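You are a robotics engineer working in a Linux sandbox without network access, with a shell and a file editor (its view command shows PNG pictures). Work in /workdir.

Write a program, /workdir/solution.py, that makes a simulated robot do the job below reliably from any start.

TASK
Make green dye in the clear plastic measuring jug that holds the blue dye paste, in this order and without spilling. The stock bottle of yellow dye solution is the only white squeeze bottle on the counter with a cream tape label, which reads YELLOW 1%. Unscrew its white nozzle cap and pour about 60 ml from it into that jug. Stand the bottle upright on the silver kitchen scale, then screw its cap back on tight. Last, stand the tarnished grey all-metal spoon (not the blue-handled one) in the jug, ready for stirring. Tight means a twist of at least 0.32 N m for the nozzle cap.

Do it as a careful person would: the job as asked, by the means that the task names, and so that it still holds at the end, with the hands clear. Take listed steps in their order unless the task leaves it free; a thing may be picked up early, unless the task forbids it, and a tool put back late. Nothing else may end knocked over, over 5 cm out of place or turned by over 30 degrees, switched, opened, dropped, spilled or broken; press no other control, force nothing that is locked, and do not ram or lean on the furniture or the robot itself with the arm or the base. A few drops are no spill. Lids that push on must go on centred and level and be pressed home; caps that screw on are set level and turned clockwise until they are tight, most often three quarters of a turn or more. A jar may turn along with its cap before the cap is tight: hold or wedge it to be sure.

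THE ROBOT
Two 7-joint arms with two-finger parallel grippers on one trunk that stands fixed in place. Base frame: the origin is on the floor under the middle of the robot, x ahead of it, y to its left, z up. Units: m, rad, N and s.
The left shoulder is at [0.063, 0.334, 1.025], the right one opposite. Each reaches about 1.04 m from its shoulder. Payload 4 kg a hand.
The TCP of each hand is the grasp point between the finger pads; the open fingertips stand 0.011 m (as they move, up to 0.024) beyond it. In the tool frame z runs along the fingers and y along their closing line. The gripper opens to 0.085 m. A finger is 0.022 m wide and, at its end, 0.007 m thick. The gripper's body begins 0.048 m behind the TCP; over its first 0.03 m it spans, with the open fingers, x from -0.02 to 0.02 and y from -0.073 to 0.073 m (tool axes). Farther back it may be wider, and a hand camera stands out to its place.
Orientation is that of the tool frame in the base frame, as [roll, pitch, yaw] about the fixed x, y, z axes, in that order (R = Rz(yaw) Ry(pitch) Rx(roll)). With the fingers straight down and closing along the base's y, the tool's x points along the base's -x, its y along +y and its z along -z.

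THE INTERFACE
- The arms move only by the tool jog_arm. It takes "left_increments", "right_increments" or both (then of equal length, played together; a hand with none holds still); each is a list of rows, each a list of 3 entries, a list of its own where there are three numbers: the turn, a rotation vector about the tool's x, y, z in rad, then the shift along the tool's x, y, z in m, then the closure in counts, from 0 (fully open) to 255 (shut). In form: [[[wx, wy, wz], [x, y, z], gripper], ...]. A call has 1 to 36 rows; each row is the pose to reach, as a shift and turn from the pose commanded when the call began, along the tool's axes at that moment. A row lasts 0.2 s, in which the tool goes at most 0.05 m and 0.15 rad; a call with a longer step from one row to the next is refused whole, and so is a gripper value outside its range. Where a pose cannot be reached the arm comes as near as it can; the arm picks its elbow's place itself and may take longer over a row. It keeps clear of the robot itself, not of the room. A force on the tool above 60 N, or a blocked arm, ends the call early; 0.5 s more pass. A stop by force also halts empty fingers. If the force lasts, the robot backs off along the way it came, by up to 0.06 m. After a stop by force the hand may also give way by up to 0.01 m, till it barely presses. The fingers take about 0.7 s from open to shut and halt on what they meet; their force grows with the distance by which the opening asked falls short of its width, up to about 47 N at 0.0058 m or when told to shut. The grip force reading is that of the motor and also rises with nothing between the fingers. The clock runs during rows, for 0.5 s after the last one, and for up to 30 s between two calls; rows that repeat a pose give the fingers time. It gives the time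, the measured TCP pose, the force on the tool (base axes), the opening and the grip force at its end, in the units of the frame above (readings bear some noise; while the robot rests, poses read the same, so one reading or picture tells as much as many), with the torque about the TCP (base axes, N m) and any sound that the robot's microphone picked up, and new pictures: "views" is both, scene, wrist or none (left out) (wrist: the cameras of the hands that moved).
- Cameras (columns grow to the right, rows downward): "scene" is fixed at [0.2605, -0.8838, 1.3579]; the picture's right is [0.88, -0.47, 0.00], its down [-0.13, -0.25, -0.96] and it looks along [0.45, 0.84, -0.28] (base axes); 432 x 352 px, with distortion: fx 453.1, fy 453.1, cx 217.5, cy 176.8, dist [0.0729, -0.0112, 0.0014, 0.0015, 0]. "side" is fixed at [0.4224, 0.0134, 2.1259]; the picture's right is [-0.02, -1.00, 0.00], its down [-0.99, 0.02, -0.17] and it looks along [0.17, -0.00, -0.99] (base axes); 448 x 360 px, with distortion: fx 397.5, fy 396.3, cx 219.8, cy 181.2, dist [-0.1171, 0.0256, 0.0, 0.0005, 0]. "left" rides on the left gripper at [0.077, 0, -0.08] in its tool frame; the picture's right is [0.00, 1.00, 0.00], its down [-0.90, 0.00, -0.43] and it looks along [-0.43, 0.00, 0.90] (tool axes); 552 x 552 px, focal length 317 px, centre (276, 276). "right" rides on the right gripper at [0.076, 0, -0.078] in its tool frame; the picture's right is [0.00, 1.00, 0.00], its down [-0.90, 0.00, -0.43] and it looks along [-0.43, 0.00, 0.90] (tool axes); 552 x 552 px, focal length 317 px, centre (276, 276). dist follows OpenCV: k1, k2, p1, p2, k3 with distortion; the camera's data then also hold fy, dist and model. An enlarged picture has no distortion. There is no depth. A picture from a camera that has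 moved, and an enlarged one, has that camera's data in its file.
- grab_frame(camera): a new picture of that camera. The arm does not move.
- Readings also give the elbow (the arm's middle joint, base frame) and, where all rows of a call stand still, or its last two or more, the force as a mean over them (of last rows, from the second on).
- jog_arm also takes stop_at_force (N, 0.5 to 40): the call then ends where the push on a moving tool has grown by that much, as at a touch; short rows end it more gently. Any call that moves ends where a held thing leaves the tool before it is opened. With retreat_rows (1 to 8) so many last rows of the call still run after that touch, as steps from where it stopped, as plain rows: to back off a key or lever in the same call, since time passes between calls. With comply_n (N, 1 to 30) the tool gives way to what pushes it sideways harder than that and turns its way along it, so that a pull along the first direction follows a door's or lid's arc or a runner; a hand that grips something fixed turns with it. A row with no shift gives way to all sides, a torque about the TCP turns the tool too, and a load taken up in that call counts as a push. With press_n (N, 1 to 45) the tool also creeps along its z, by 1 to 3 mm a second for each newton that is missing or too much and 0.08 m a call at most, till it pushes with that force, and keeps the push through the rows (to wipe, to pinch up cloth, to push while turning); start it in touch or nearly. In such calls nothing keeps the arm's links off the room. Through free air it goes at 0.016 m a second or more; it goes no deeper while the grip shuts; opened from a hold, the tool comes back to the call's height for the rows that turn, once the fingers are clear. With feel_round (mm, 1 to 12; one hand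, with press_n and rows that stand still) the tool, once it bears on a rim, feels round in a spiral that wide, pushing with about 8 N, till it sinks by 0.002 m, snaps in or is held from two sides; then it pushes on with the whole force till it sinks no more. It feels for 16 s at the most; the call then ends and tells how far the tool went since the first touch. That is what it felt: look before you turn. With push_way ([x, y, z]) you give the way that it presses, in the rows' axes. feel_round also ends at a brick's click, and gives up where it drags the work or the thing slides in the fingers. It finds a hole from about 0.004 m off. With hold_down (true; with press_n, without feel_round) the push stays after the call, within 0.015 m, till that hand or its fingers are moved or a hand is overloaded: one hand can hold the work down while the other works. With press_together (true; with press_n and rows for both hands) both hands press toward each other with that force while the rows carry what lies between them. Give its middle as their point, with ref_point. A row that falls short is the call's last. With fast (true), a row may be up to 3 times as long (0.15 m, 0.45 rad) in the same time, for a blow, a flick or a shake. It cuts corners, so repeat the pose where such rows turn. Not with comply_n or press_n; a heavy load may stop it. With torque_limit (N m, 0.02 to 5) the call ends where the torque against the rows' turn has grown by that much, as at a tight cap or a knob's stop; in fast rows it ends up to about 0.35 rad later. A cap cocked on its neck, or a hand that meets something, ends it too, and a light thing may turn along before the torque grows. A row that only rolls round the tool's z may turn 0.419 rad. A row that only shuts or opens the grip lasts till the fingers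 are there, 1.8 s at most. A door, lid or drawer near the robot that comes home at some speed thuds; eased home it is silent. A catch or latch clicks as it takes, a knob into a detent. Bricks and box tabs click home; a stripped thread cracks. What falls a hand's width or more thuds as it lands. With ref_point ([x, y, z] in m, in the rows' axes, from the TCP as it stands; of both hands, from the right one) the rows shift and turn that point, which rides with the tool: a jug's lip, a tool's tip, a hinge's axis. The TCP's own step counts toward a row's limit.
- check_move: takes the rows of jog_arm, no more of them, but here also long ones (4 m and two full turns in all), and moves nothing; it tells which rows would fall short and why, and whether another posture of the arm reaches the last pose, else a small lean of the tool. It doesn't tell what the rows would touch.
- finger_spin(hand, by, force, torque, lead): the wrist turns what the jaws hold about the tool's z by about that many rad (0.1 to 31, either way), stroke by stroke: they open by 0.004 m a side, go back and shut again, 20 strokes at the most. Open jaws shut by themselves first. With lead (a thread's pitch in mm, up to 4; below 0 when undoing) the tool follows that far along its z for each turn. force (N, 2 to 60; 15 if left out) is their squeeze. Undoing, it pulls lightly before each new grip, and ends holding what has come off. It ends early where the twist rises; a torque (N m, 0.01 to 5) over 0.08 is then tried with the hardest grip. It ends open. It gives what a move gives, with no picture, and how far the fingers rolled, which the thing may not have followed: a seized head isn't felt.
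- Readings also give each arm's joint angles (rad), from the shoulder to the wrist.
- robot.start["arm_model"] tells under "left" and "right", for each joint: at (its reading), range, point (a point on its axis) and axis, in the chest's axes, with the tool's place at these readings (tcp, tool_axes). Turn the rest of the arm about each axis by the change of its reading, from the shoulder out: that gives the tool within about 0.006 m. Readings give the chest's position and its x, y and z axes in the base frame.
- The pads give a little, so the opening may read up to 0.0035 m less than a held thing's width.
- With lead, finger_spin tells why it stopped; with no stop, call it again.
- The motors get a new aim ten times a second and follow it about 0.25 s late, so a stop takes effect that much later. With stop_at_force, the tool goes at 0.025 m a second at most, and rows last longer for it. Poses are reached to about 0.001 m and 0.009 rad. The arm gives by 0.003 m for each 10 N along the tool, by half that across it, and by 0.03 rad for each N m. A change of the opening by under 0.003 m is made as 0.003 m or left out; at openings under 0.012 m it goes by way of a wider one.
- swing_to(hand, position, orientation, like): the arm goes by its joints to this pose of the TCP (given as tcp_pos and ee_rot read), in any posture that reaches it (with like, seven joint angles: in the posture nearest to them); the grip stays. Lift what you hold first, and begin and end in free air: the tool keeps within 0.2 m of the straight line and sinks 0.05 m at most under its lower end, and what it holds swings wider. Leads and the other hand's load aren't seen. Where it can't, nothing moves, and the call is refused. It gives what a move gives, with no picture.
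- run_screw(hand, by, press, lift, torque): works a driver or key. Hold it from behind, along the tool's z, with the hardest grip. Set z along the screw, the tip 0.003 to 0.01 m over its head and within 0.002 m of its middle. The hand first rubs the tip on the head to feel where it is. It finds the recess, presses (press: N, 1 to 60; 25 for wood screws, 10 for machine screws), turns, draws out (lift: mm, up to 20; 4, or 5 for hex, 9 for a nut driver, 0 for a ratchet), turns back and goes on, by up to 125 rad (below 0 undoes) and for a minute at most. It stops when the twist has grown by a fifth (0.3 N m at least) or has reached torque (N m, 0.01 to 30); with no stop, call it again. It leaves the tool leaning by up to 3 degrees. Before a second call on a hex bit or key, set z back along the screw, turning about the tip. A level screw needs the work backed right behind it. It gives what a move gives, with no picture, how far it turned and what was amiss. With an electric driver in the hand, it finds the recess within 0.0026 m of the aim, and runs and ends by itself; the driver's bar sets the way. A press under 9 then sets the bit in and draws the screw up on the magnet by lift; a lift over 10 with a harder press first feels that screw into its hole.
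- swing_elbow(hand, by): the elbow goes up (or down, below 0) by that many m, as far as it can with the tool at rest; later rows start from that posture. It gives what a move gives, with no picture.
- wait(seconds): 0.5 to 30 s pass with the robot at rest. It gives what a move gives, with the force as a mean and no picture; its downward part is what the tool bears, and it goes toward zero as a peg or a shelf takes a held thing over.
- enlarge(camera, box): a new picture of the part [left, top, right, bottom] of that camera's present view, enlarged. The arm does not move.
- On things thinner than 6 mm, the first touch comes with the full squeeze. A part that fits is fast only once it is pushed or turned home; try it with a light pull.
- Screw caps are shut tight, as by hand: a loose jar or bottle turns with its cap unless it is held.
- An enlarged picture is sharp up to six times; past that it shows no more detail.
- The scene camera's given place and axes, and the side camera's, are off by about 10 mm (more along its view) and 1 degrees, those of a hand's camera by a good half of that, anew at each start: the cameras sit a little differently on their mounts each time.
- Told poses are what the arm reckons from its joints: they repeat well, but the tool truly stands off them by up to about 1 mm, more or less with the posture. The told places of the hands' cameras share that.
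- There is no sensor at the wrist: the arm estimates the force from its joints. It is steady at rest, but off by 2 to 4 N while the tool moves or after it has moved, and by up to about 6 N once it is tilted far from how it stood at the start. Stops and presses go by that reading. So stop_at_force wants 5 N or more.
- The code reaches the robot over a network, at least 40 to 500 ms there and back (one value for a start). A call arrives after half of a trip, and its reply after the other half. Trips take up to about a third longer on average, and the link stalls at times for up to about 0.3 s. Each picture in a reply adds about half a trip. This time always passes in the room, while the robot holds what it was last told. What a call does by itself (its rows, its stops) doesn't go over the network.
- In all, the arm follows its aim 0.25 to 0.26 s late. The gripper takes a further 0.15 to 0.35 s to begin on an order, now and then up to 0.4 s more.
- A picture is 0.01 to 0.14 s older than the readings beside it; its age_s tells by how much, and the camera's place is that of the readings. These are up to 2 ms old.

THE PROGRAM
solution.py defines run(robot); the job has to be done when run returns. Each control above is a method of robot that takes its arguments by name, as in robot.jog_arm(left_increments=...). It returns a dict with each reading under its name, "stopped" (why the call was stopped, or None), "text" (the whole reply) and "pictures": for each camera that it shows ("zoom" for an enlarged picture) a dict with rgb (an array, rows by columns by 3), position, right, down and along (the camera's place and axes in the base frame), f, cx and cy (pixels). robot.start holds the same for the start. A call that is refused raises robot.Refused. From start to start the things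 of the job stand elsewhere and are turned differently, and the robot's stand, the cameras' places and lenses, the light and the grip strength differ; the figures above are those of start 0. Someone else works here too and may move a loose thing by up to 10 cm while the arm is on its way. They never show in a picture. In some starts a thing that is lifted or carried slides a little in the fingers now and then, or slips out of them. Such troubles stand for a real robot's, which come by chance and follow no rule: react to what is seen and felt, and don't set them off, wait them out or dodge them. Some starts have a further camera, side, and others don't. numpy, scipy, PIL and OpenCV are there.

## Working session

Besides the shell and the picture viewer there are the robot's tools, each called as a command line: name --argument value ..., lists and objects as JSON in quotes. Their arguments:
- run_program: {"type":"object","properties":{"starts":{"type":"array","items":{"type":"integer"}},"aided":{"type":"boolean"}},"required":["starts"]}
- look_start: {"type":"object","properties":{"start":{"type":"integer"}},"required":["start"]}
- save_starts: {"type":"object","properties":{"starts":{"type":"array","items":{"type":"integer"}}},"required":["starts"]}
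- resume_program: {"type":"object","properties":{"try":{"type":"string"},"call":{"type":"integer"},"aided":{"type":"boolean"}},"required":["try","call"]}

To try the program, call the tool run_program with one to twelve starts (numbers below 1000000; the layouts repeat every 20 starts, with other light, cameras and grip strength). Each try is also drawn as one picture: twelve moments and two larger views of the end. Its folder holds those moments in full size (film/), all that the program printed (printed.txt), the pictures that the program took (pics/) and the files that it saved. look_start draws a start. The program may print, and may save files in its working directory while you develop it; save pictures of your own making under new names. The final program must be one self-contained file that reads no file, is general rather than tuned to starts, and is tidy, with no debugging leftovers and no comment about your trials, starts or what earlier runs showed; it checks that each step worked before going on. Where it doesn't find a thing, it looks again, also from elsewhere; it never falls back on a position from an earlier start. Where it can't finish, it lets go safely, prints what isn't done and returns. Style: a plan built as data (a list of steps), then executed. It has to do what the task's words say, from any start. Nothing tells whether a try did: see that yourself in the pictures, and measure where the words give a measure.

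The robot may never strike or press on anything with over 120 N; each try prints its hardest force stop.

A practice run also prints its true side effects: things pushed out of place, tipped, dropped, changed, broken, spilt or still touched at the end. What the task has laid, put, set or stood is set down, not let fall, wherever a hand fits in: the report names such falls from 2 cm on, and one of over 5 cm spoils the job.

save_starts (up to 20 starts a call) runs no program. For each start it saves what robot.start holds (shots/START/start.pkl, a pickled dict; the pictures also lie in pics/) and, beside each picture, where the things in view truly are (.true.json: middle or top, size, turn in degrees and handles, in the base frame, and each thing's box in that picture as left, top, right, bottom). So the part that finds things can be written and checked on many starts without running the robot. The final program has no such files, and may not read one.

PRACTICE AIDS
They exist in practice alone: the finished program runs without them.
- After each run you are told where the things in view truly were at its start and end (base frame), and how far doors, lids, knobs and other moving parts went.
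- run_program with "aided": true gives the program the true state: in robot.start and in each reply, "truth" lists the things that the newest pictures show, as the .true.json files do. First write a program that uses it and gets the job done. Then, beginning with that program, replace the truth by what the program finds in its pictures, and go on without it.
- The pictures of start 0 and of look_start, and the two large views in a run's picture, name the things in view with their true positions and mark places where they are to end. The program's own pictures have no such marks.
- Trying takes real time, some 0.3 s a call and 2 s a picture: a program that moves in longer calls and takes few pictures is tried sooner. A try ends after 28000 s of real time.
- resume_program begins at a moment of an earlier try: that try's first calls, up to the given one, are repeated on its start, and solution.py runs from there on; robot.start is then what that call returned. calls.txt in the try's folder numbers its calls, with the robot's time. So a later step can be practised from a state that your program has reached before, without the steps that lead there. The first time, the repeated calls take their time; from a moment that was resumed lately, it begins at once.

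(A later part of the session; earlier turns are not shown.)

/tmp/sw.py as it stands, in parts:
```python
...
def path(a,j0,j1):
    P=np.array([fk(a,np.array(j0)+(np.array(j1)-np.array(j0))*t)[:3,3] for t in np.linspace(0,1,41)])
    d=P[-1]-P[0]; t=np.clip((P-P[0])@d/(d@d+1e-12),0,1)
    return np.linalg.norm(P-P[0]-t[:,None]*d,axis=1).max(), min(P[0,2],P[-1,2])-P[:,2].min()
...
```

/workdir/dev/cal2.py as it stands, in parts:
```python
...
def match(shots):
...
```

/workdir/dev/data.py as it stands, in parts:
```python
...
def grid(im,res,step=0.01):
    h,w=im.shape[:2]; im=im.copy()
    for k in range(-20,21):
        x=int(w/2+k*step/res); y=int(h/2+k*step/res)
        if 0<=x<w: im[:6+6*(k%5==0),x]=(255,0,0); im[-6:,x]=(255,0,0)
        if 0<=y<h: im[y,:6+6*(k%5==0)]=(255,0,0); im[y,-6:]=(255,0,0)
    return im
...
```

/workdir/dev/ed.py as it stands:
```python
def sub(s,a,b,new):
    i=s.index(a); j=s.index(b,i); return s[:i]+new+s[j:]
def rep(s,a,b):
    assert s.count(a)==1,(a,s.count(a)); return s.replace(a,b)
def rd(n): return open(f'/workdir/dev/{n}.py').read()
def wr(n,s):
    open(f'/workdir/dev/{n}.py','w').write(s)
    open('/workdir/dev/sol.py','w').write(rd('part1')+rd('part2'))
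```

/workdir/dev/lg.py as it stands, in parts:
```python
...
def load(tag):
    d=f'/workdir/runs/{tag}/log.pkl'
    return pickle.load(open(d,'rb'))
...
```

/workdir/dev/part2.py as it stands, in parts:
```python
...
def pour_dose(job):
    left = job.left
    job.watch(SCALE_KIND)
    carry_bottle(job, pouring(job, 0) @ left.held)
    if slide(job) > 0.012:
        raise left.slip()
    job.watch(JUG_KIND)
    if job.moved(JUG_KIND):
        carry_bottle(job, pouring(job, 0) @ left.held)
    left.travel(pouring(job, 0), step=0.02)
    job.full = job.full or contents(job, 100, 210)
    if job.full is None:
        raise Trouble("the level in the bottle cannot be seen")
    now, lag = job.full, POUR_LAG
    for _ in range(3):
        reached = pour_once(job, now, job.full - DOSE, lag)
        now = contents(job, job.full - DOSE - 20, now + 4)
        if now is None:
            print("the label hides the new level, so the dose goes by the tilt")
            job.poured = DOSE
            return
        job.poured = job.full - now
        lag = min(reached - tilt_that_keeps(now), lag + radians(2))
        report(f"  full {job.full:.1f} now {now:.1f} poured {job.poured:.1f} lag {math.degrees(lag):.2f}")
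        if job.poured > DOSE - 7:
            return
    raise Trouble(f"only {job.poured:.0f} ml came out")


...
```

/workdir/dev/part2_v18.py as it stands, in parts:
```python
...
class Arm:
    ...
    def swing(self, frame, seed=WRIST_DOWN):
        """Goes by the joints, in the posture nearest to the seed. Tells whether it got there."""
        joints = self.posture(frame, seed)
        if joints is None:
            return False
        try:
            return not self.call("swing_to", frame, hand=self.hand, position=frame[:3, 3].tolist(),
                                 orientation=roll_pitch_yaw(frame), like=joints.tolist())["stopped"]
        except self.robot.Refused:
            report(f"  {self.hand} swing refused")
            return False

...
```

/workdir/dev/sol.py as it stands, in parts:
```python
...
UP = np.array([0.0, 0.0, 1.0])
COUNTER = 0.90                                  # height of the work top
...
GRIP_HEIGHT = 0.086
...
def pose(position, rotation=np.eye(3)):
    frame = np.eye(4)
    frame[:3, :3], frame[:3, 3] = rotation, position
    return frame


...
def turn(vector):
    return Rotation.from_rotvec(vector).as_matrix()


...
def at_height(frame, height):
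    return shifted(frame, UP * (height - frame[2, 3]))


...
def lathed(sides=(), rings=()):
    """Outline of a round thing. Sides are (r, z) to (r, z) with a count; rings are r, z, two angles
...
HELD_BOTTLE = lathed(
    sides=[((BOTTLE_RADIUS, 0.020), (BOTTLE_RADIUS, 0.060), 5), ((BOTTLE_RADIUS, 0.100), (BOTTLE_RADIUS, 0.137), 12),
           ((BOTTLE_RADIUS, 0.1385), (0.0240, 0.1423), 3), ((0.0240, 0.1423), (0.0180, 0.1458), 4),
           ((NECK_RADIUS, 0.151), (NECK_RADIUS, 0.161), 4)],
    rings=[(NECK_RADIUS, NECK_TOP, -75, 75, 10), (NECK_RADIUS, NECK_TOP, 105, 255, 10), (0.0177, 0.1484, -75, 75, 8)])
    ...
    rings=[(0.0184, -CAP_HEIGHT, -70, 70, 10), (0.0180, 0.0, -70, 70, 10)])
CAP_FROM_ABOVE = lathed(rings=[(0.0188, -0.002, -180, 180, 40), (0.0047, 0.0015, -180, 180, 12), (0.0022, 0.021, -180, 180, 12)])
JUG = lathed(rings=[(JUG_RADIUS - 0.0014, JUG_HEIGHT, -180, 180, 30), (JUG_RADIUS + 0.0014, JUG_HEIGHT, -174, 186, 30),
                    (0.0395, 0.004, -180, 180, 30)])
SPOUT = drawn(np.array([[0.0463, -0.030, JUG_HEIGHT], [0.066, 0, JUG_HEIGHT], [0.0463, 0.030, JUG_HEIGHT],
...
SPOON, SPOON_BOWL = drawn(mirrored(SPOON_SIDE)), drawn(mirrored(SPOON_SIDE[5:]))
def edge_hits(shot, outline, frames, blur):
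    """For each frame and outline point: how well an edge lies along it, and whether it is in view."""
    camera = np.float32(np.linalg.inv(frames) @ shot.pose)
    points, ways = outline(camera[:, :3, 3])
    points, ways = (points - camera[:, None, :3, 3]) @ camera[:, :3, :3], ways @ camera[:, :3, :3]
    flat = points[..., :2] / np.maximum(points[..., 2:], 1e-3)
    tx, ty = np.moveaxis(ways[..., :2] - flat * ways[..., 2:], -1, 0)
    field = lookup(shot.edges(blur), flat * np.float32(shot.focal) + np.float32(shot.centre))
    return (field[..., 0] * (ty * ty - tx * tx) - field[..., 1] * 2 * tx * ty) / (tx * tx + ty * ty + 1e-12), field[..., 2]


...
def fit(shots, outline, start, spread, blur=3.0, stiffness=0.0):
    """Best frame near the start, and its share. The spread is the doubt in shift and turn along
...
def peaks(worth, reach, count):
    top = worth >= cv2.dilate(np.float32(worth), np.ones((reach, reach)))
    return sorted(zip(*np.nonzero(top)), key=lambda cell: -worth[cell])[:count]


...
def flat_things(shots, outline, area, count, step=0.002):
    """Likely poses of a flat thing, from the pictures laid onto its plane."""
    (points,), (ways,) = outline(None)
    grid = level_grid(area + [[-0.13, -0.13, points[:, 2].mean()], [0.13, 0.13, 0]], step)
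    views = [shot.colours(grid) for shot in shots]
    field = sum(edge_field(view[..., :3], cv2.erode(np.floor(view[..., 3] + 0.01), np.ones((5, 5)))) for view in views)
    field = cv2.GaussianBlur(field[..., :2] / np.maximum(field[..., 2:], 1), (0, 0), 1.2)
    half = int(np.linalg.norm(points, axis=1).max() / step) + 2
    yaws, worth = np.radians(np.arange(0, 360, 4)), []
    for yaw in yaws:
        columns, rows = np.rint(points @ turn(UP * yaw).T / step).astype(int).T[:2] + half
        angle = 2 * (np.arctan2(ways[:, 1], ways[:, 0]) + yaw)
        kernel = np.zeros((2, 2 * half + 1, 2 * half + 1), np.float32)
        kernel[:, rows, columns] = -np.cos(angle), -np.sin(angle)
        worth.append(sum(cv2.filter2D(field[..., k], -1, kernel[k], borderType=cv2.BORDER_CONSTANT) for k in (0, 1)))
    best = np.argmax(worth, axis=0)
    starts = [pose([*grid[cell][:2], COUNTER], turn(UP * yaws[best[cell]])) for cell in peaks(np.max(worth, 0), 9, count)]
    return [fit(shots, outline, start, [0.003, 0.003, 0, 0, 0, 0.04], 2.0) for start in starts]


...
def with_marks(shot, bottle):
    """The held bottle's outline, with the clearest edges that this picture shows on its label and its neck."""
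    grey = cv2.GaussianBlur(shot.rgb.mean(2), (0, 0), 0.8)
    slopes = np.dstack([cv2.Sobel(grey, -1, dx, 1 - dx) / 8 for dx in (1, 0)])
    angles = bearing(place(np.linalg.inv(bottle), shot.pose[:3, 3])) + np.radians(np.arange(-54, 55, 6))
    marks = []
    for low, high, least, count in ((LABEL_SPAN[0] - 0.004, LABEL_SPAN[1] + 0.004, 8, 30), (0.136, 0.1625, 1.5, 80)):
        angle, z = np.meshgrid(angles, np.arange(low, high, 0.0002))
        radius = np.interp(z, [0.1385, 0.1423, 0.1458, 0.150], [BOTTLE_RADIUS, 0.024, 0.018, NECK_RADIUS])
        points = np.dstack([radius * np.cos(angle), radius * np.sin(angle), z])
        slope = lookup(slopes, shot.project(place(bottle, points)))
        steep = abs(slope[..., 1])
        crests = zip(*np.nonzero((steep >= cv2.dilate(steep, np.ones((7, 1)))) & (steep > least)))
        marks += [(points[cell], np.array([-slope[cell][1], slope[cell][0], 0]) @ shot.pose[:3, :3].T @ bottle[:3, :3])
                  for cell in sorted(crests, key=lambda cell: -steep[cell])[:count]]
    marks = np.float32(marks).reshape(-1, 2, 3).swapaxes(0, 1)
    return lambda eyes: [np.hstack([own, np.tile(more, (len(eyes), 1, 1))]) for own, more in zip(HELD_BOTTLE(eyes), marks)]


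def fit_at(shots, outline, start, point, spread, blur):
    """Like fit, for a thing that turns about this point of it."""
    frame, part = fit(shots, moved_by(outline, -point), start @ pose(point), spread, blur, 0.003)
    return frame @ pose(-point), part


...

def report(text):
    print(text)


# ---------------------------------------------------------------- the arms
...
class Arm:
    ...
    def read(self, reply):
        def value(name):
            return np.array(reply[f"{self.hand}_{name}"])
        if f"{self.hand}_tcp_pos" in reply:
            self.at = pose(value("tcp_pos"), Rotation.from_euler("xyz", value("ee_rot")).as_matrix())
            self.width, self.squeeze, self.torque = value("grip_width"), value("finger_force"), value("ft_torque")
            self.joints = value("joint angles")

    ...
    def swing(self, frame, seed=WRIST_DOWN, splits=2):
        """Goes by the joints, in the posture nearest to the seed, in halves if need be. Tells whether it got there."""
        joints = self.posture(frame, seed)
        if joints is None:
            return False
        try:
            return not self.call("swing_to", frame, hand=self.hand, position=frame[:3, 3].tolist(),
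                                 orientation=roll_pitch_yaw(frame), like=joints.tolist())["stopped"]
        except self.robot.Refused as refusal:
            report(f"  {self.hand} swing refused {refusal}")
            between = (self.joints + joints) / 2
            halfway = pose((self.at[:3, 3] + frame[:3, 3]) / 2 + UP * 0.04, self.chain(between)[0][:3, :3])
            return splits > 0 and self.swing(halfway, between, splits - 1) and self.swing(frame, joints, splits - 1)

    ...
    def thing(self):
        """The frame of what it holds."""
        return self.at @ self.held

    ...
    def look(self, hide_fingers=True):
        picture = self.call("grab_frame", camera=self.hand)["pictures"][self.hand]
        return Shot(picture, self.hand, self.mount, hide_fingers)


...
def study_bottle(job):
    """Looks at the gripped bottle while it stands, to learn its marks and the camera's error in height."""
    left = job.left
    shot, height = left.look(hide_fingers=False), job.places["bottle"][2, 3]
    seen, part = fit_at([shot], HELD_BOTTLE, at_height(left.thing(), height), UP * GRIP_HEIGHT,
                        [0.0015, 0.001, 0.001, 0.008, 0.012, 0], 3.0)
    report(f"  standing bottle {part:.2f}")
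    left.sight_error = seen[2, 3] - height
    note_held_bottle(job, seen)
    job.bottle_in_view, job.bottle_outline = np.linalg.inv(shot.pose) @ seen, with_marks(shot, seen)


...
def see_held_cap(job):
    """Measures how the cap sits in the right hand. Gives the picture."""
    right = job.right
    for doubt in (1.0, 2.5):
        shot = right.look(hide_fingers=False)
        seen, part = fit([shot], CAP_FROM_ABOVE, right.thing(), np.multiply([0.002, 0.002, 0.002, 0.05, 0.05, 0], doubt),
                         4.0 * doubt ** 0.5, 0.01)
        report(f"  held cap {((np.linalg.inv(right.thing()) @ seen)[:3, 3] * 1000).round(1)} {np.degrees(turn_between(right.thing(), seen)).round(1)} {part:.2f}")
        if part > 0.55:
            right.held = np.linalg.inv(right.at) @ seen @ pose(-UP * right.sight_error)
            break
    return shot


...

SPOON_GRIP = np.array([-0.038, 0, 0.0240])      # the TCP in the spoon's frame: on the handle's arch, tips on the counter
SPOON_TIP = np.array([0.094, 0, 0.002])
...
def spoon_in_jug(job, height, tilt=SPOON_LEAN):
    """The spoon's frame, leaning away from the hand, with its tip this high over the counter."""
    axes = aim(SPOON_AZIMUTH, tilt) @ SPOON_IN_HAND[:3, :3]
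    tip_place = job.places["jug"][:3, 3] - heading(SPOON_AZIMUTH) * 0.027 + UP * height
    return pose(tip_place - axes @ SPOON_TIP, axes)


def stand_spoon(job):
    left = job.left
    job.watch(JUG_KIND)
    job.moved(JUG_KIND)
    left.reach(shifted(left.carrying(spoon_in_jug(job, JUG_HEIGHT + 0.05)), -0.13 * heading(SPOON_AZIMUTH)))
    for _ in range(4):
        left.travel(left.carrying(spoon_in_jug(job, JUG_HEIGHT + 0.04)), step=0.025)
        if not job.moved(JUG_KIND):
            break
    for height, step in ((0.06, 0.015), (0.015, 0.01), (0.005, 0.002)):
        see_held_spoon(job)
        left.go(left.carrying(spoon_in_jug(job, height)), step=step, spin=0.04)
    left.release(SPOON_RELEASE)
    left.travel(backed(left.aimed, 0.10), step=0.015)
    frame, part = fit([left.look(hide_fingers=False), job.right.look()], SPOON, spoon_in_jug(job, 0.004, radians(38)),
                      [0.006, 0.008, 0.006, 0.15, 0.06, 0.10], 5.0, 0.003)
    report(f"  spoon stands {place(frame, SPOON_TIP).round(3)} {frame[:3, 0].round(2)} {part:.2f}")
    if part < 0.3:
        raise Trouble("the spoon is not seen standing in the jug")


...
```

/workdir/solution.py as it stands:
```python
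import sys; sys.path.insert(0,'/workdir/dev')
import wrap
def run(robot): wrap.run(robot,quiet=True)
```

```bash
cd /workdir/dev; cat mock.py; python - <<'E'
# has any thing been moved by someone else in any aided run?
from lg import *
import glob,os
for d in sorted(glob.glob('/workdir/runs/0*_start*')):
    if not os.path.exists(d+'/log.pkl'): continue
    if int(os.path.basename(d)[:3])<14: continue
    D=pickle.load(open(d+'/log.pkl','rb')); first={}; moved={}
    for i,(n,k,r) in enumerate(D['log']):
        for t in r.get('truth') or []:
            p=np.array(t.get('centre') or t.get('top'))
            nm=t['name']
            if nm in('dye stock bottle','nozzle cap','tarnished spoon') and i>26: continue
            key=nm
            first.setdefault(key,[])
            if not any(np.linalg.norm(p-q)<0.008 for q in first[key]):
                first[key].append(p)
                if len(first[key])>1: moved.setdefault(key,[]).append((i+1,p.tolist()))
    moved={k:v for k,v in moved.items() if not any(w in k for w in ('cup','squeeze bottle','bottle ','tube','jar'))or 'stock' in k}
    if moved: print(os.path.basename(d),{k:v[:2] for k,v in moved.items()})
E
```

```text
"""kinematic mock: exercises the program's logic, with injected faults"""
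import sys,pickle,json,importlib; sys.path.insert(0,'/workdir/dev')
import numpy as np
S=importlib.import_module(sys.argv[1] if len(sys.argv)>1 else 'sol')
from scipy.spatial.transform import Rotation
class Refused(Exception): pass
class Mock:
    Refused=Refused
    def __init__(s,n,fault=None):
        s.start=pickle.load(open(f'/workdir/shots/{n}/start.pkl','rb')); s.fault=fault; s.n=0
        s.T={h:S.pose(s.start[h+'_tcp_pos'],Rotation.from_euler('xyz',s.start[h+'_ee_rot']).as_matrix()) for h in('left','right')}
        s.g={'left':0,'right':0}; s.w={'left':.085,'right':.085}; s.f={'left':0,'right':0}; s.turn=0
        t={x['name']:x for x in json.load(open(f'/workdir/shots/{n}/pics/000_scene.true.json'))['things']}; P=lambda p:np.r_[p[:2],.9]
        s.places={'bottle':S.pose(P(t['dye stock bottle']['centre'])),'jug':S.upright(P(t['mixing jug']['top']),np.radians(-149)),'scale':S.pose(P(t['kitchen scale pan']['top'])),'spoon':S.upright(P(t['tarnished spoon']['centre']),np.radians(t['tarnished spoon']['yaw']))}
    def reply(s,stopped=None):
        s.n+=1; r={'stopped':stopped}
        if s.fault and s.fault(s): s.fault=None
        for h,T in s.T.items(): r.update({h+'_tcp_pos':T[:3,3],h+'_ee_rot':S.roll_pitch_yaw(T),h+'_grip_width':s.w[h],h+'_finger_force':s.f[h],h+'_ft_torque':[0,0,0],h+'_joint angles':S.WRIST_DOWN})
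        return r
    def jog_arm(s,views=None,torque_limit=None,stop_at_force=None,**k):
        (key,rows),=k.items(); h=key.split('_')[0]; assert 1<=len(rows)<=36
        T0=prev=s.T[h]
        for w,p,g in rows:
            T=T0@S.pose(p,S.turn(w)); assert S.apart(T,prev)<=.05 and np.linalg.norm(S.turn_between(prev,T))<=.15,(S.apart(T,prev),S.turn_between(prev,T))
            if torque_limit: s.turn-=S.turn_between(prev,T)[2]
            prev=s.T[h]=T
            if torque_limit and s.turn>np.radians(400): return s.reply('torque')
            if stop_at_force and T[2,3]<1.0035 and T[0,3]>.6 and T[1,3]<-.28: return s.reply('force')
        if g!=s.g[h]:
            s.g[h]=g; s.f[h]=40*(g==255); s.w[h]=.085*(1-g/255) if g<255 else .038 if h=='right' else .017 if T[2,2]<-.9 else .05
        return s.reply()
    def swing_to(s,hand,position,orientation,like):
        s.T[hand]=S.pose(position,Rotation.from_euler('xyz',orientation).as_matrix()); return s.reply()
    def wait(s,seconds): return s.reply()
class FS:
    pose=np.eye(4)
S.Arm.look=lambda self,hide_fingers=True:FS()
S.fit=lambda shots,o,start,*a:(start,.9)
S.share=lambda *a:.9
S.with_marks=lambda *a:None
S.calibrate=lambda shots:({'left':np.eye(4),'right':np.eye(4)},100)
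S.spout_turned=lambda shots,f:f
S.Kind.among=lambda self,*a:R.places[self.name]
S.cap_gap=lambda *a:GAP[0]
S.seen_volume=lambda shot,b,lo,hi:150 if lo==100 else 90
S.report=lambda t:None
GAP=[0.0]; cur=['']; out=[]
def pr(t): cur[0]=t; out.append(t)
S.print=pr
def slip(step,hand,cond,w=0.0,f=1):
    def fault(s):
        if cur[0].startswith(step) and s.g[hand]==255 and cond(s.T[hand]): s.w[hand]=w; s.f[hand]=f; return True
    return fault
def fail(step,after):
    c=[0]
    def fault(s):
        c[0]+=cur[0].startswith(step)
        if c[0]>after: s.fault=None; raise Refused('test')
    return fault
cases={'plain':None,'bottle out':slip('pour','left',lambda T:T[2,3]>1.05),'bottle neck':slip('pour','left',lambda T:abs(T[2,1])>.5,.034,40),
 'cap':slip('unscrew','right',lambda T:T[2,3]>1.12),'cap2':slip('screw','right',lambda T:T[2,3]<1.1),'spoon':slip('pick','left',lambda T:T[2,3]>1.0),'spoon2':slip('stand the spoon','left',lambda T:True)}
for st,n in (('find',3),('take hold',4),('unscrew',6),('pour',8),('stand the bottle',4),('screw',2),('screw',12),('stand the spoon',4)): cases[f'fail {st} {n}']=fail(st,n)
for name,f in cases.items():
    R=Mock(3,f); out.clear(); S.run(R)
    print(name,R.n,'|',' / '.join(o[:22] for o in out if name!='plain' and (o.startswith(('stopped','while','not','done','set the','look for')))) ,{h:T[:3,3].round(2).tolist() for h,T in R.T.items()},R.g)
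014_start0 {'nozzle cap': [(1, [0.94, -0.325, 0.917])], 'plastic measuring jug': [(71, [0.69, -0.051, 0.956])], 'mixing jug': [(71, [0.674, -0.058, 0.904])]}
015_start1 {'nozzle cap': [(27, [0.94, -0.275, 0.917])]}
015_start2 {'nozzle cap': [(1, [0.94, -0.375, 0.917])]}
015_start3 {'nozzle cap': [(1, [0.84, -0.325, 0.917]), (7, [0.902, 0.019, 1.068])], 'nozzle tip cover': [(9, [0.917, 0.136, 1.08])]}
015_start4 {'nozzle cap': [(1, [0.84, -0.325, 0.917]), (7, [0.902, 0.019, 1.068])], 'nozzle tip cover': [(9, [0.917, 0.136, 1.08])]}
016_start11 {'nozzle cap': [(1, [0.89, -0.325, 0.917]), (9, [0.967, 0.136, 1.068])], 'nozzle tip cover': [(145, [0.952, 0.019, 1.08])]}
016_start19 {'nozzle cap': [(1, [0.94, -0.375, 0.917])]}
016_start5 {'nozzle cap': [(1, [0.94, -0.325, 0.917])], 'plastic measuring jug': [(60, [0.556, 0.043, 0.22]), (61, [0.312, 0.064, 0.04])], 'mixing jug': [(60, [0.596, 0.01, 0.239]), (61, [0.294, 0.116, 0.04])], 'ringed tablespoon measure': [(60, [0.705, 0.068, 0.905])]}
016_start6 {'nozzle cap': [(1, [0.89, -0.275, 0.917])], 'nozzle tip cover': [(9, [0.952, 0.069, 1.08])]}
016_start7 {'nozzle cap': [(1, [0.89, -0.325, 0.917]), (9, [0.967, 0.136, 1.068])], 'nozzle tip cover': [(147, [0.952, 0.019, 1.08])]}
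016_start8 {'nozzle cap': [(1, [0.94, -0.325, 0.917])]}
016_start9 {'nozzle cap': [(1, [0.89, -0.325, 0.917]), (9, [0.967, 0.136, 1.068])], 'nozzle tip cover': [(152, [0.952, 0.019, 1.08])]}
017_start12 {'nozzle cap': [(1, [0.89, -0.325, 0.917]), (9, [0.967, 0.136, 1.068])], 'nozzle tip cover': [(79, [0.952, 0.019, 1.08])]}
017_start13 {'nozzle cap': [(1, [0.89, -0.325, 0.917]), (9, [0.967, 0.136, 1.068])]}
017_start14 {'nozzle cap': [(1, [0.89, -0.325, 0.917]), (9, [0.967, 0.136, 1.068])], 'nozzle tip cover': [(62, [0.952, 0.019, 1.08])]}
017_start15 {'nozzle cap': [(1, [0.89, -0.325, 0.917]), (9, [0.967, 0.136, 1.068])], 'nozzle tip cover': [(62, [0.952, 0.019, 1.08])]}
017_start16 {'nozzle cap': [(1, [0.94, -0.325, 0.917])]}
017_start17 {'nozzle cap': [(1, [0.89, -0.325, 0.917]), (9, [0.967, 0.136, 1.068])], 'nozzle tip cover': [(60, [0.952, 0.019, 1.08])]}
017_start18 {'nozzle cap': [(1, [0.89, -0.325, 0.917]), (9, [0.967, 0.136, 1.068])]}
017_start20 {'nozzle cap': [(1, [0.94, -0.325, 0.917])]}
017_start21 {'nozzle cap': [(27, [0.94, -0.275, 0.917])]}
017_start22 {'nozzle cap': [(1, [0.94, -0.375, 0.917])]}
017_start5 {'nozzle cap': [(1, [0.94, -0.325, 0.917])]}
017_start6 {'nozzle cap': [(1, [0.89, -0.275, 0.917])], 'nozzle tip cover': [(9, [0.952, 0.069, 1.08])]}
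018_start14 {'nozzle cap': [(1, [0.89, -0.325, 0.917]), (9, [0.967, 0.136, 1.068])], 'nozzle tip cover': [(62, [0.952, 0.019, 1.08])]}
018_start17 {'nozzle cap': [(1, [0.89, -0.325, 0.917]), (9, [0.967, 0.136, 1.068])], 'nozzle tip cover': [(60, [0.952, 0.019, 1.08])]}
018_start23 {'nozzle cap': [(1, [0.84, -0.325, 0.917]), (7, [0.902, 0.019, 1.068])], 'nozzle tip cover': [(9, [0.917, 0.136, 1.08])]}
018_start24 {'nozzle cap': [(1, [0.84, -0.325, 0.917]), (7, [0.902, 0.019, 1.068])]}
018_start25 {'nozzle cap': [(1, [0.94, -0.325, 0.917])], 'blue-handled spoon': [(152, [0.676, 0.198, 0.906])]}
018_start26 {'nozzle cap': [(1, [0.89, -0.275, 0.917]), (9, [0.967, 0.186, 1.068])]}
018_start27 {'nozzle cap': [(1, [0.89, -0.325, 0.917]), (9, [0.967, 0.136, 1.068])], 'nozzle tip cover': [(78, [0.952, 0.019, 1.08])]}
018_start28 {'nozzle cap': [(1, [0.94, -0.325, 0.917])]}
018_start29 {'nozzle cap': [(1, [0.89, -0.325, 0.917]), (9, [0.967, 0.136, 1.068])], 'nozzle tip cover': [(62, [0.952, 0.019, 1.08])]}
018_start30 {'nozzle tip cover': [(9, [1.017, 0.186, 1.08])]}
018_start31 {'nozzle cap': [(1, [0.89, -0.325, 0.917]), (9, [0.967, 0.136, 1.068])], 'nozzle tip cover': [(62, [0.952, 0.019, 1.08])]}
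018_start32 {'nozzle cap': [(1, [0.89, -0.325, 0.917]), (9, [0.967, 0.136, 1.068])]}
019_start13 {'nozzle cap': [(1, [0.89, -0.325, 0.917]), (9, [0.967, 0.136, 1.068])]}
019_start16 {'nozzle cap': [(1, [0.94, -0.325, 0.917])]}
019_start24 {'nozzle cap': [(1, [0.84, -0.325, 0.917]), (7, [0.902, 0.019, 1.068])]}
019_start25 {'nozzle cap': [(1, [0.94, -0.325, 0.917])]}
019_start29 {'nozzle cap': [(1, [0.89, -0.325, 0.917]), (9, [0.967, 0.136, 1.068])], 'nozzle tip cover': [(94, [0.952, 0.019, 1.08])]}
019_start30 {'nozzle tip cover': [(9, [1.017, 0.186, 1.08])]}
020_start25 {'nozzle cap': [(1, [0.94, -0.325, 0.917])]}
020_start27 {'nozzle cap': [(1, [0.89, -0.325, 0.917]), (9, [0.967, 0.136, 1.068])], 'nozzle tip cover': [(63, [0.952, 0.019, 1.08])]}
020_start28 {'nozzle cap': [(1, [0.94, -0.325, 0.917])]}
020_start29 {'nozzle cap': [(1, [0.89, -0.325, 0.917]), (9, [0.967, 0.136, 1.068])], 'nozzle tip cover': [(63, [0.952, 0.019, 1.08])]}
020_start33 {'nozzle cap': [(1, [0.89, -0.325, 0.917]), (9, [0.967, 0.136, 1.068])]}
020_start34 {'nozzle cap': [(1, [0.89, -0.325, 0.917]), (9, [0.967, 0.136, 1.068])], 'nozzle tip cover': [(63, [0.952, 0.019, 1.08])]}
020_start35 {'nozzle cap': [(1, [0.89, -0.325, 0.917]), (9, [0.967, 0.136, 1.068])]}
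020_start36 {'nozzle cap': [(1, [0.94, -0.325, 0.917])]}
020_start37 {'nozzle cap': [(1, [0.89, -0.325, 0.917]), (9, [0.967, 0.136, 1.068])]}
020_start38 {'nozzle cap': [(1, [0.89, -0.325, 0.917]), (9, [0.967, 0.136, 1.068])], 'nozzle tip cover': [(63, [0.952, 0.019, 1.08])]}
020_start39 {'nozzle cap': [(1, [0.94, -0.375, 0.917])]}
020_start40 {'nozzle cap': [(1, [0.94, -0.325, 0.917])]}
```

```bash
cd /workdir/dev; python - <<'E'
from ed import *
s=rd('part1')
s=rep(s,'''CAP_FROM_ABOVE = lathed(rings=[(0.0188, -0.002, -180, 180, 40), (0.0047, 0.0015, -180, 180, 12), (0.0022, 0.021, -180, 180, 12)])
''','''CAP_FROM_ABOVE = lathed(
    rings=[(0.0188, -0.002, -180, 180, 40), (0.0047, 0.0015, -180, 180, 12), (0.0022, 0.021, -180, 180, 12)])
''')
s=rep(s,'''    return (field[..., 0] * (ty * ty - tx * tx) - field[..., 1] * 2 * tx * ty) / (tx * tx + ty * ty + 1e-12), field[..., 2]
''','''    hits = (field[..., 0] * (ty * ty - tx * tx) - field[..., 1] * 2 * tx * ty) / (tx * tx + ty * ty + 1e-12)
    return hits, field[..., 2]
''')
s=rep(s,'''    best = np.argmax(worth, axis=0)
    starts = [pose([*grid[cell][:2], COUNTER], turn(UP * yaws[best[cell]])) for cell in peaks(np.max(worth, 0), 9, count)]
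''','''    best = yaws[np.argmax(worth, axis=0)]
    starts = [pose([*grid[cell][:2], COUNTER], turn(UP * best[cell])) for cell in peaks(np.max(worth, 0), 9, count)]
''')
s=rep(s,'''    return lambda eyes: [np.hstack([own, np.tile(more, (len(eyes), 1, 1))]) for own, more in zip(HELD_BOTTLE(eyes), marks)]
''','''    return lambda eyes: [np.hstack([own, np.tile(more, (len(eyes), 1, 1))])
                         for own, more in zip(HELD_BOTTLE(eyes), marks)]
''')
wr('part1',s)
s=rd('part2')
s=rep(s,'''        seen, part = fit([shot], CAP_FROM_ABOVE, right.thing(), np.multiply([0.002, 0.002, 0.002, 0.05, 0.05, 0], doubt),
                         4.0 * doubt ** 0.5, 0.01)
''','''        spread = np.multiply([0.002, 0.002, 0.002, 0.05, 0.05, 0], doubt)
        seen, part = fit([shot], CAP_FROM_ABOVE, right.thing(), spread, 4.0 * doubt ** 0.5, 0.01)
''')
s=rep(s,'''SPOON_GRIP = np.array([-0.038, 0, 0.0240])      # the TCP in the spoon's frame: on the handle's arch, tips on the counter''',
 '''SPOON_GRIP = np.array([-0.038, 0, 0.0240])      # the TCP in the spoon's frame: on the handle, tips on the counter''')
wr('part2',s)
E
cat > build.py <<'E'
"""sol.py -> final.py without the dev reports"""
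import re,ast,builtins
from ed import rep
s=open('/workdir/dev/sol.py').read()
s=rep(s,'''def report(text):
    print(text)

''','')
s=''.join(l for l in s.splitlines(True) if not re.match(r'\s*report\(',l))
s=rep(s,'except self.robot.Refused as refusal:','except self.robot.Refused:')
s=rep(s,'seen, part = fit_at([shot], HELD_BOTTLE, at_height(left.thing(), height), UP * GRIP_HEIGHT,\n                        [',
        'seen, _ = fit_at([shot], HELD_BOTTLE, at_height(left.thing(), height), UP * GRIP_HEIGHT,\n                     [') if 'seen, part = fit_at([shot], HELD_BOTTLE' in s else s
s=rep(s,'    frame, part = fit([left.look(hide_fingers=False), job.right.look()], SPOON, spoon_in_jug(job, 0.004, radians(38)),\n                      [',
        '    _, part = fit([left.look(hide_fingers=False), job.right.look()], SPOON, spoon_in_jug(job, 0.004, radians(38)),\n                  [')
s=re.sub(r'\n{4,}','\n\n\n',s)
assert 'report' not in s
open('/workdir/dev/final.py','w').write(s)
tree=ast.parse(s)
for i,l in enumerate(s.splitlines(),1):
    if len(l)>120 or l!=l.rstrip(): print('line',i,len(l))
loads=[n.id for n in ast.walk(tree) if isinstance(n,ast.Name) and isinstance(n.ctx,ast.Load)]
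attrs=[n.attr for n in ast.walk(tree) if isinstance(n,ast.Attribute) and isinstance(n.ctx,ast.Load)]
for n in tree.body:
    names=[n.name] if isinstance(n,(ast.FunctionDef,ast.ClassDef)) else [x.id for x in ast.walk(n) if isinstance(x,ast.Name) and isinstance(x.ctx,ast.Store)] if isinstance(n,ast.Assign) else []
    for x in names:
        if x not in loads and x!='run': print('unused global',x)
for f in ast.walk(tree):
    if isinstance(f,ast.FunctionDef):
        st={x.id for x in ast.walk(f) if isinstance(x,ast.Name) and isinstance(x.ctx,ast.Store)}|{a.arg for a in f.args.args}
        ld={x.id for x in ast.walk(f) if isinstance(x,ast.Name) and isinstance(x.ctx,ast.Load)}
        for x in st-ld-{'_','self'}: print('unused local',f.name,x)
        if f.name not in loads+attrs+['run','__init__']: print('unused def',f.name)
for x in {n.attr for n in ast.walk(tree) if isinstance(n,ast.Attribute) and isinstance(n.ctx,ast.Store)}-set(attrs): print('unused attr',x)
print(len(s.splitlines()),'lines')
E
python build.py; python mock.py final | cut -c1-220
```

```text
unused local is_scale shots
1430 lines
plain 117 |  {'left': [0.48, 0.1, 1.18], 'right': [0.4, -0.25, 1.18]} {'left': 0, 'right': 0}
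bottle out 127 | stopped: the bottle ha / set the bottle down / done, with about 60 ml {'left': [0.48, 0.1, 1.18], 'right': [0.4, -0.25, 1.18]} {'left': 0, 'right': 0}
bottle neck 135 | stopped: the bottle ha / set the bottle down / done, with about 60 ml {'left': [0.48, 0.1, 1.18], 'right': [0.4, -0.25, 1.18]} {'left': 0, 'right': 0}
cap 126 | stopped: the cap has s / look for the cap / done, with about 60 ml {'left': [0.48, 0.1, 1.18], 'right': [0.4, -0.25, 1.18]} {'left': 0, 'right': 0}
cap2 130 | stopped: the cap has s / look for the cap / done, with about 60 ml {'left': [0.48, 0.1, 1.18], 'right': [0.4, -0.25, 1.18]} {'left': 0, 'right': 0}
spoon 128 | stopped: the spoon has / look for the spoon / done, with about 60 ml {'left': [0.48, 0.1, 1.18], 'right': [0.4, -0.25, 1.18]} {'left': 0, 'right': 0}
spoon2 129 | stopped: the spoon has / look for the spoon / done, with about 60 ml {'left': [0.48, 0.1, 1.18], 'right': [0.4, -0.25, 1.18]} {'left': 0, 'right': 0}
fail find 3 119 | done, with about 60 ml {'left': [0.48, 0.1, 1.18], 'right': [0.4, -0.25, 1.18]} {'left': 0, 'right': 0}
fail take hold 4 22 | stopped: test / not done: take hold of {'left': [0.45, 0.1, 1.18], 'right': [0.45, -0.47, 1.18]} {'left': 0, 'right': 0}
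fail unscrew 6 32 | stopped: test / not done: unscrew its  {'left': [0.48, 0.1, 1.18], 'right': [0.48, -0.25, 1.18]} {'left': 0, 'right': 0}
fail pour 8 69 | stopped: test / not done: pour 60 ml i {'left': [0.42, 0.35, 1.25], 'right': [0.48, -0.35, 1.18]} {'left': 0, 'right': 0}
fail stand the bottle 4 76 | stopped: test / not done: stand the bo {'left': [0.42, 0.35, 1.25], 'right': [0.48, -0.35, 1.18]} {'left': 0, 'right': 0}
fail screw 2 79 | stopped: test / not done: screw its ca {'left': [0.42, 0.35, 1.25], 'right': [0.48, -0.25, 1.18]} {'left': 0, 'right': 0}
fail screw 12 86 | stopped: test / not done: screw its ca {'left': [0.48, 0.1, 1.18], 'right': [0.48, -0.31, 1.2]} {'left': 0, 'right': 0}
fail stand the spoon 4 121 | stopped: test / not done: stand the sp {'left': [0.4, 0.38, 1.18], 'right': [0.4, -0.25, 1.18]} {'left': 0, 'right': 0}
```

```bash
cd /workdir/dev; python - <<'E'
from ed import *
s=rd('part2')
s=rep(s,'''        job.poured = job.full - now
''','''        job.poured = job.full - now
        print(f"the bottle held {job.full:.0f} ml and now holds {now:.0f} ml")
''')
wr('part2',s)
E
python build.py; cp /workdir/solution.py /workdir/dev/solution_dev.py; cp final.py /workdir/solution.py; head -30 /workdir/solution.py
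```

```text
unused local is_scale shots
1431 lines
"""Make green dye: uncap the yellow stock, pour 60 ml into the jug, recap the bottle on the scale,
and stand the grey spoon in the jug.

The left hand holds, pours and places the bottle and fetches the spoon; the right hand works the cap.
Everything is found by fitting outlines to the edges in the hand cameras' pictures.
"""
import math
from math import radians

import cv2
import numpy as np
from scipy.spatial.transform import Rotation

UP = np.array([0.0, 0.0, 1.0])
COUNTER = 0.90                                  # height of the work top
WORK_AREA = np.array([[0.46, -0.62, COUNTER], [0.98, 0.70, COUNTER]])       # corners of the part that is searched
CAMERA_IN_TOOL = np.array([0.077, 0.0, -0.08])

BOTTLE_RADIUS = 0.0253
NECK_RADIUS, NECK_TOP = 0.0162, 0.1615
LABEL_SPAN = (0.062, 0.090)
GRIP_HEIGHT = 0.086
CAP_RADIUS, CAP_HEIGHT, CAP_SEAT = 0.019, 0.0135, 0.164     # the seat is the height of its top when tight
JUG_RADIUS, JUG_HEIGHT = 0.0552, 0.111
SCALE_HEIGHT = 0.018


class Trouble(Exception):
    """A step cannot be finished."""
```

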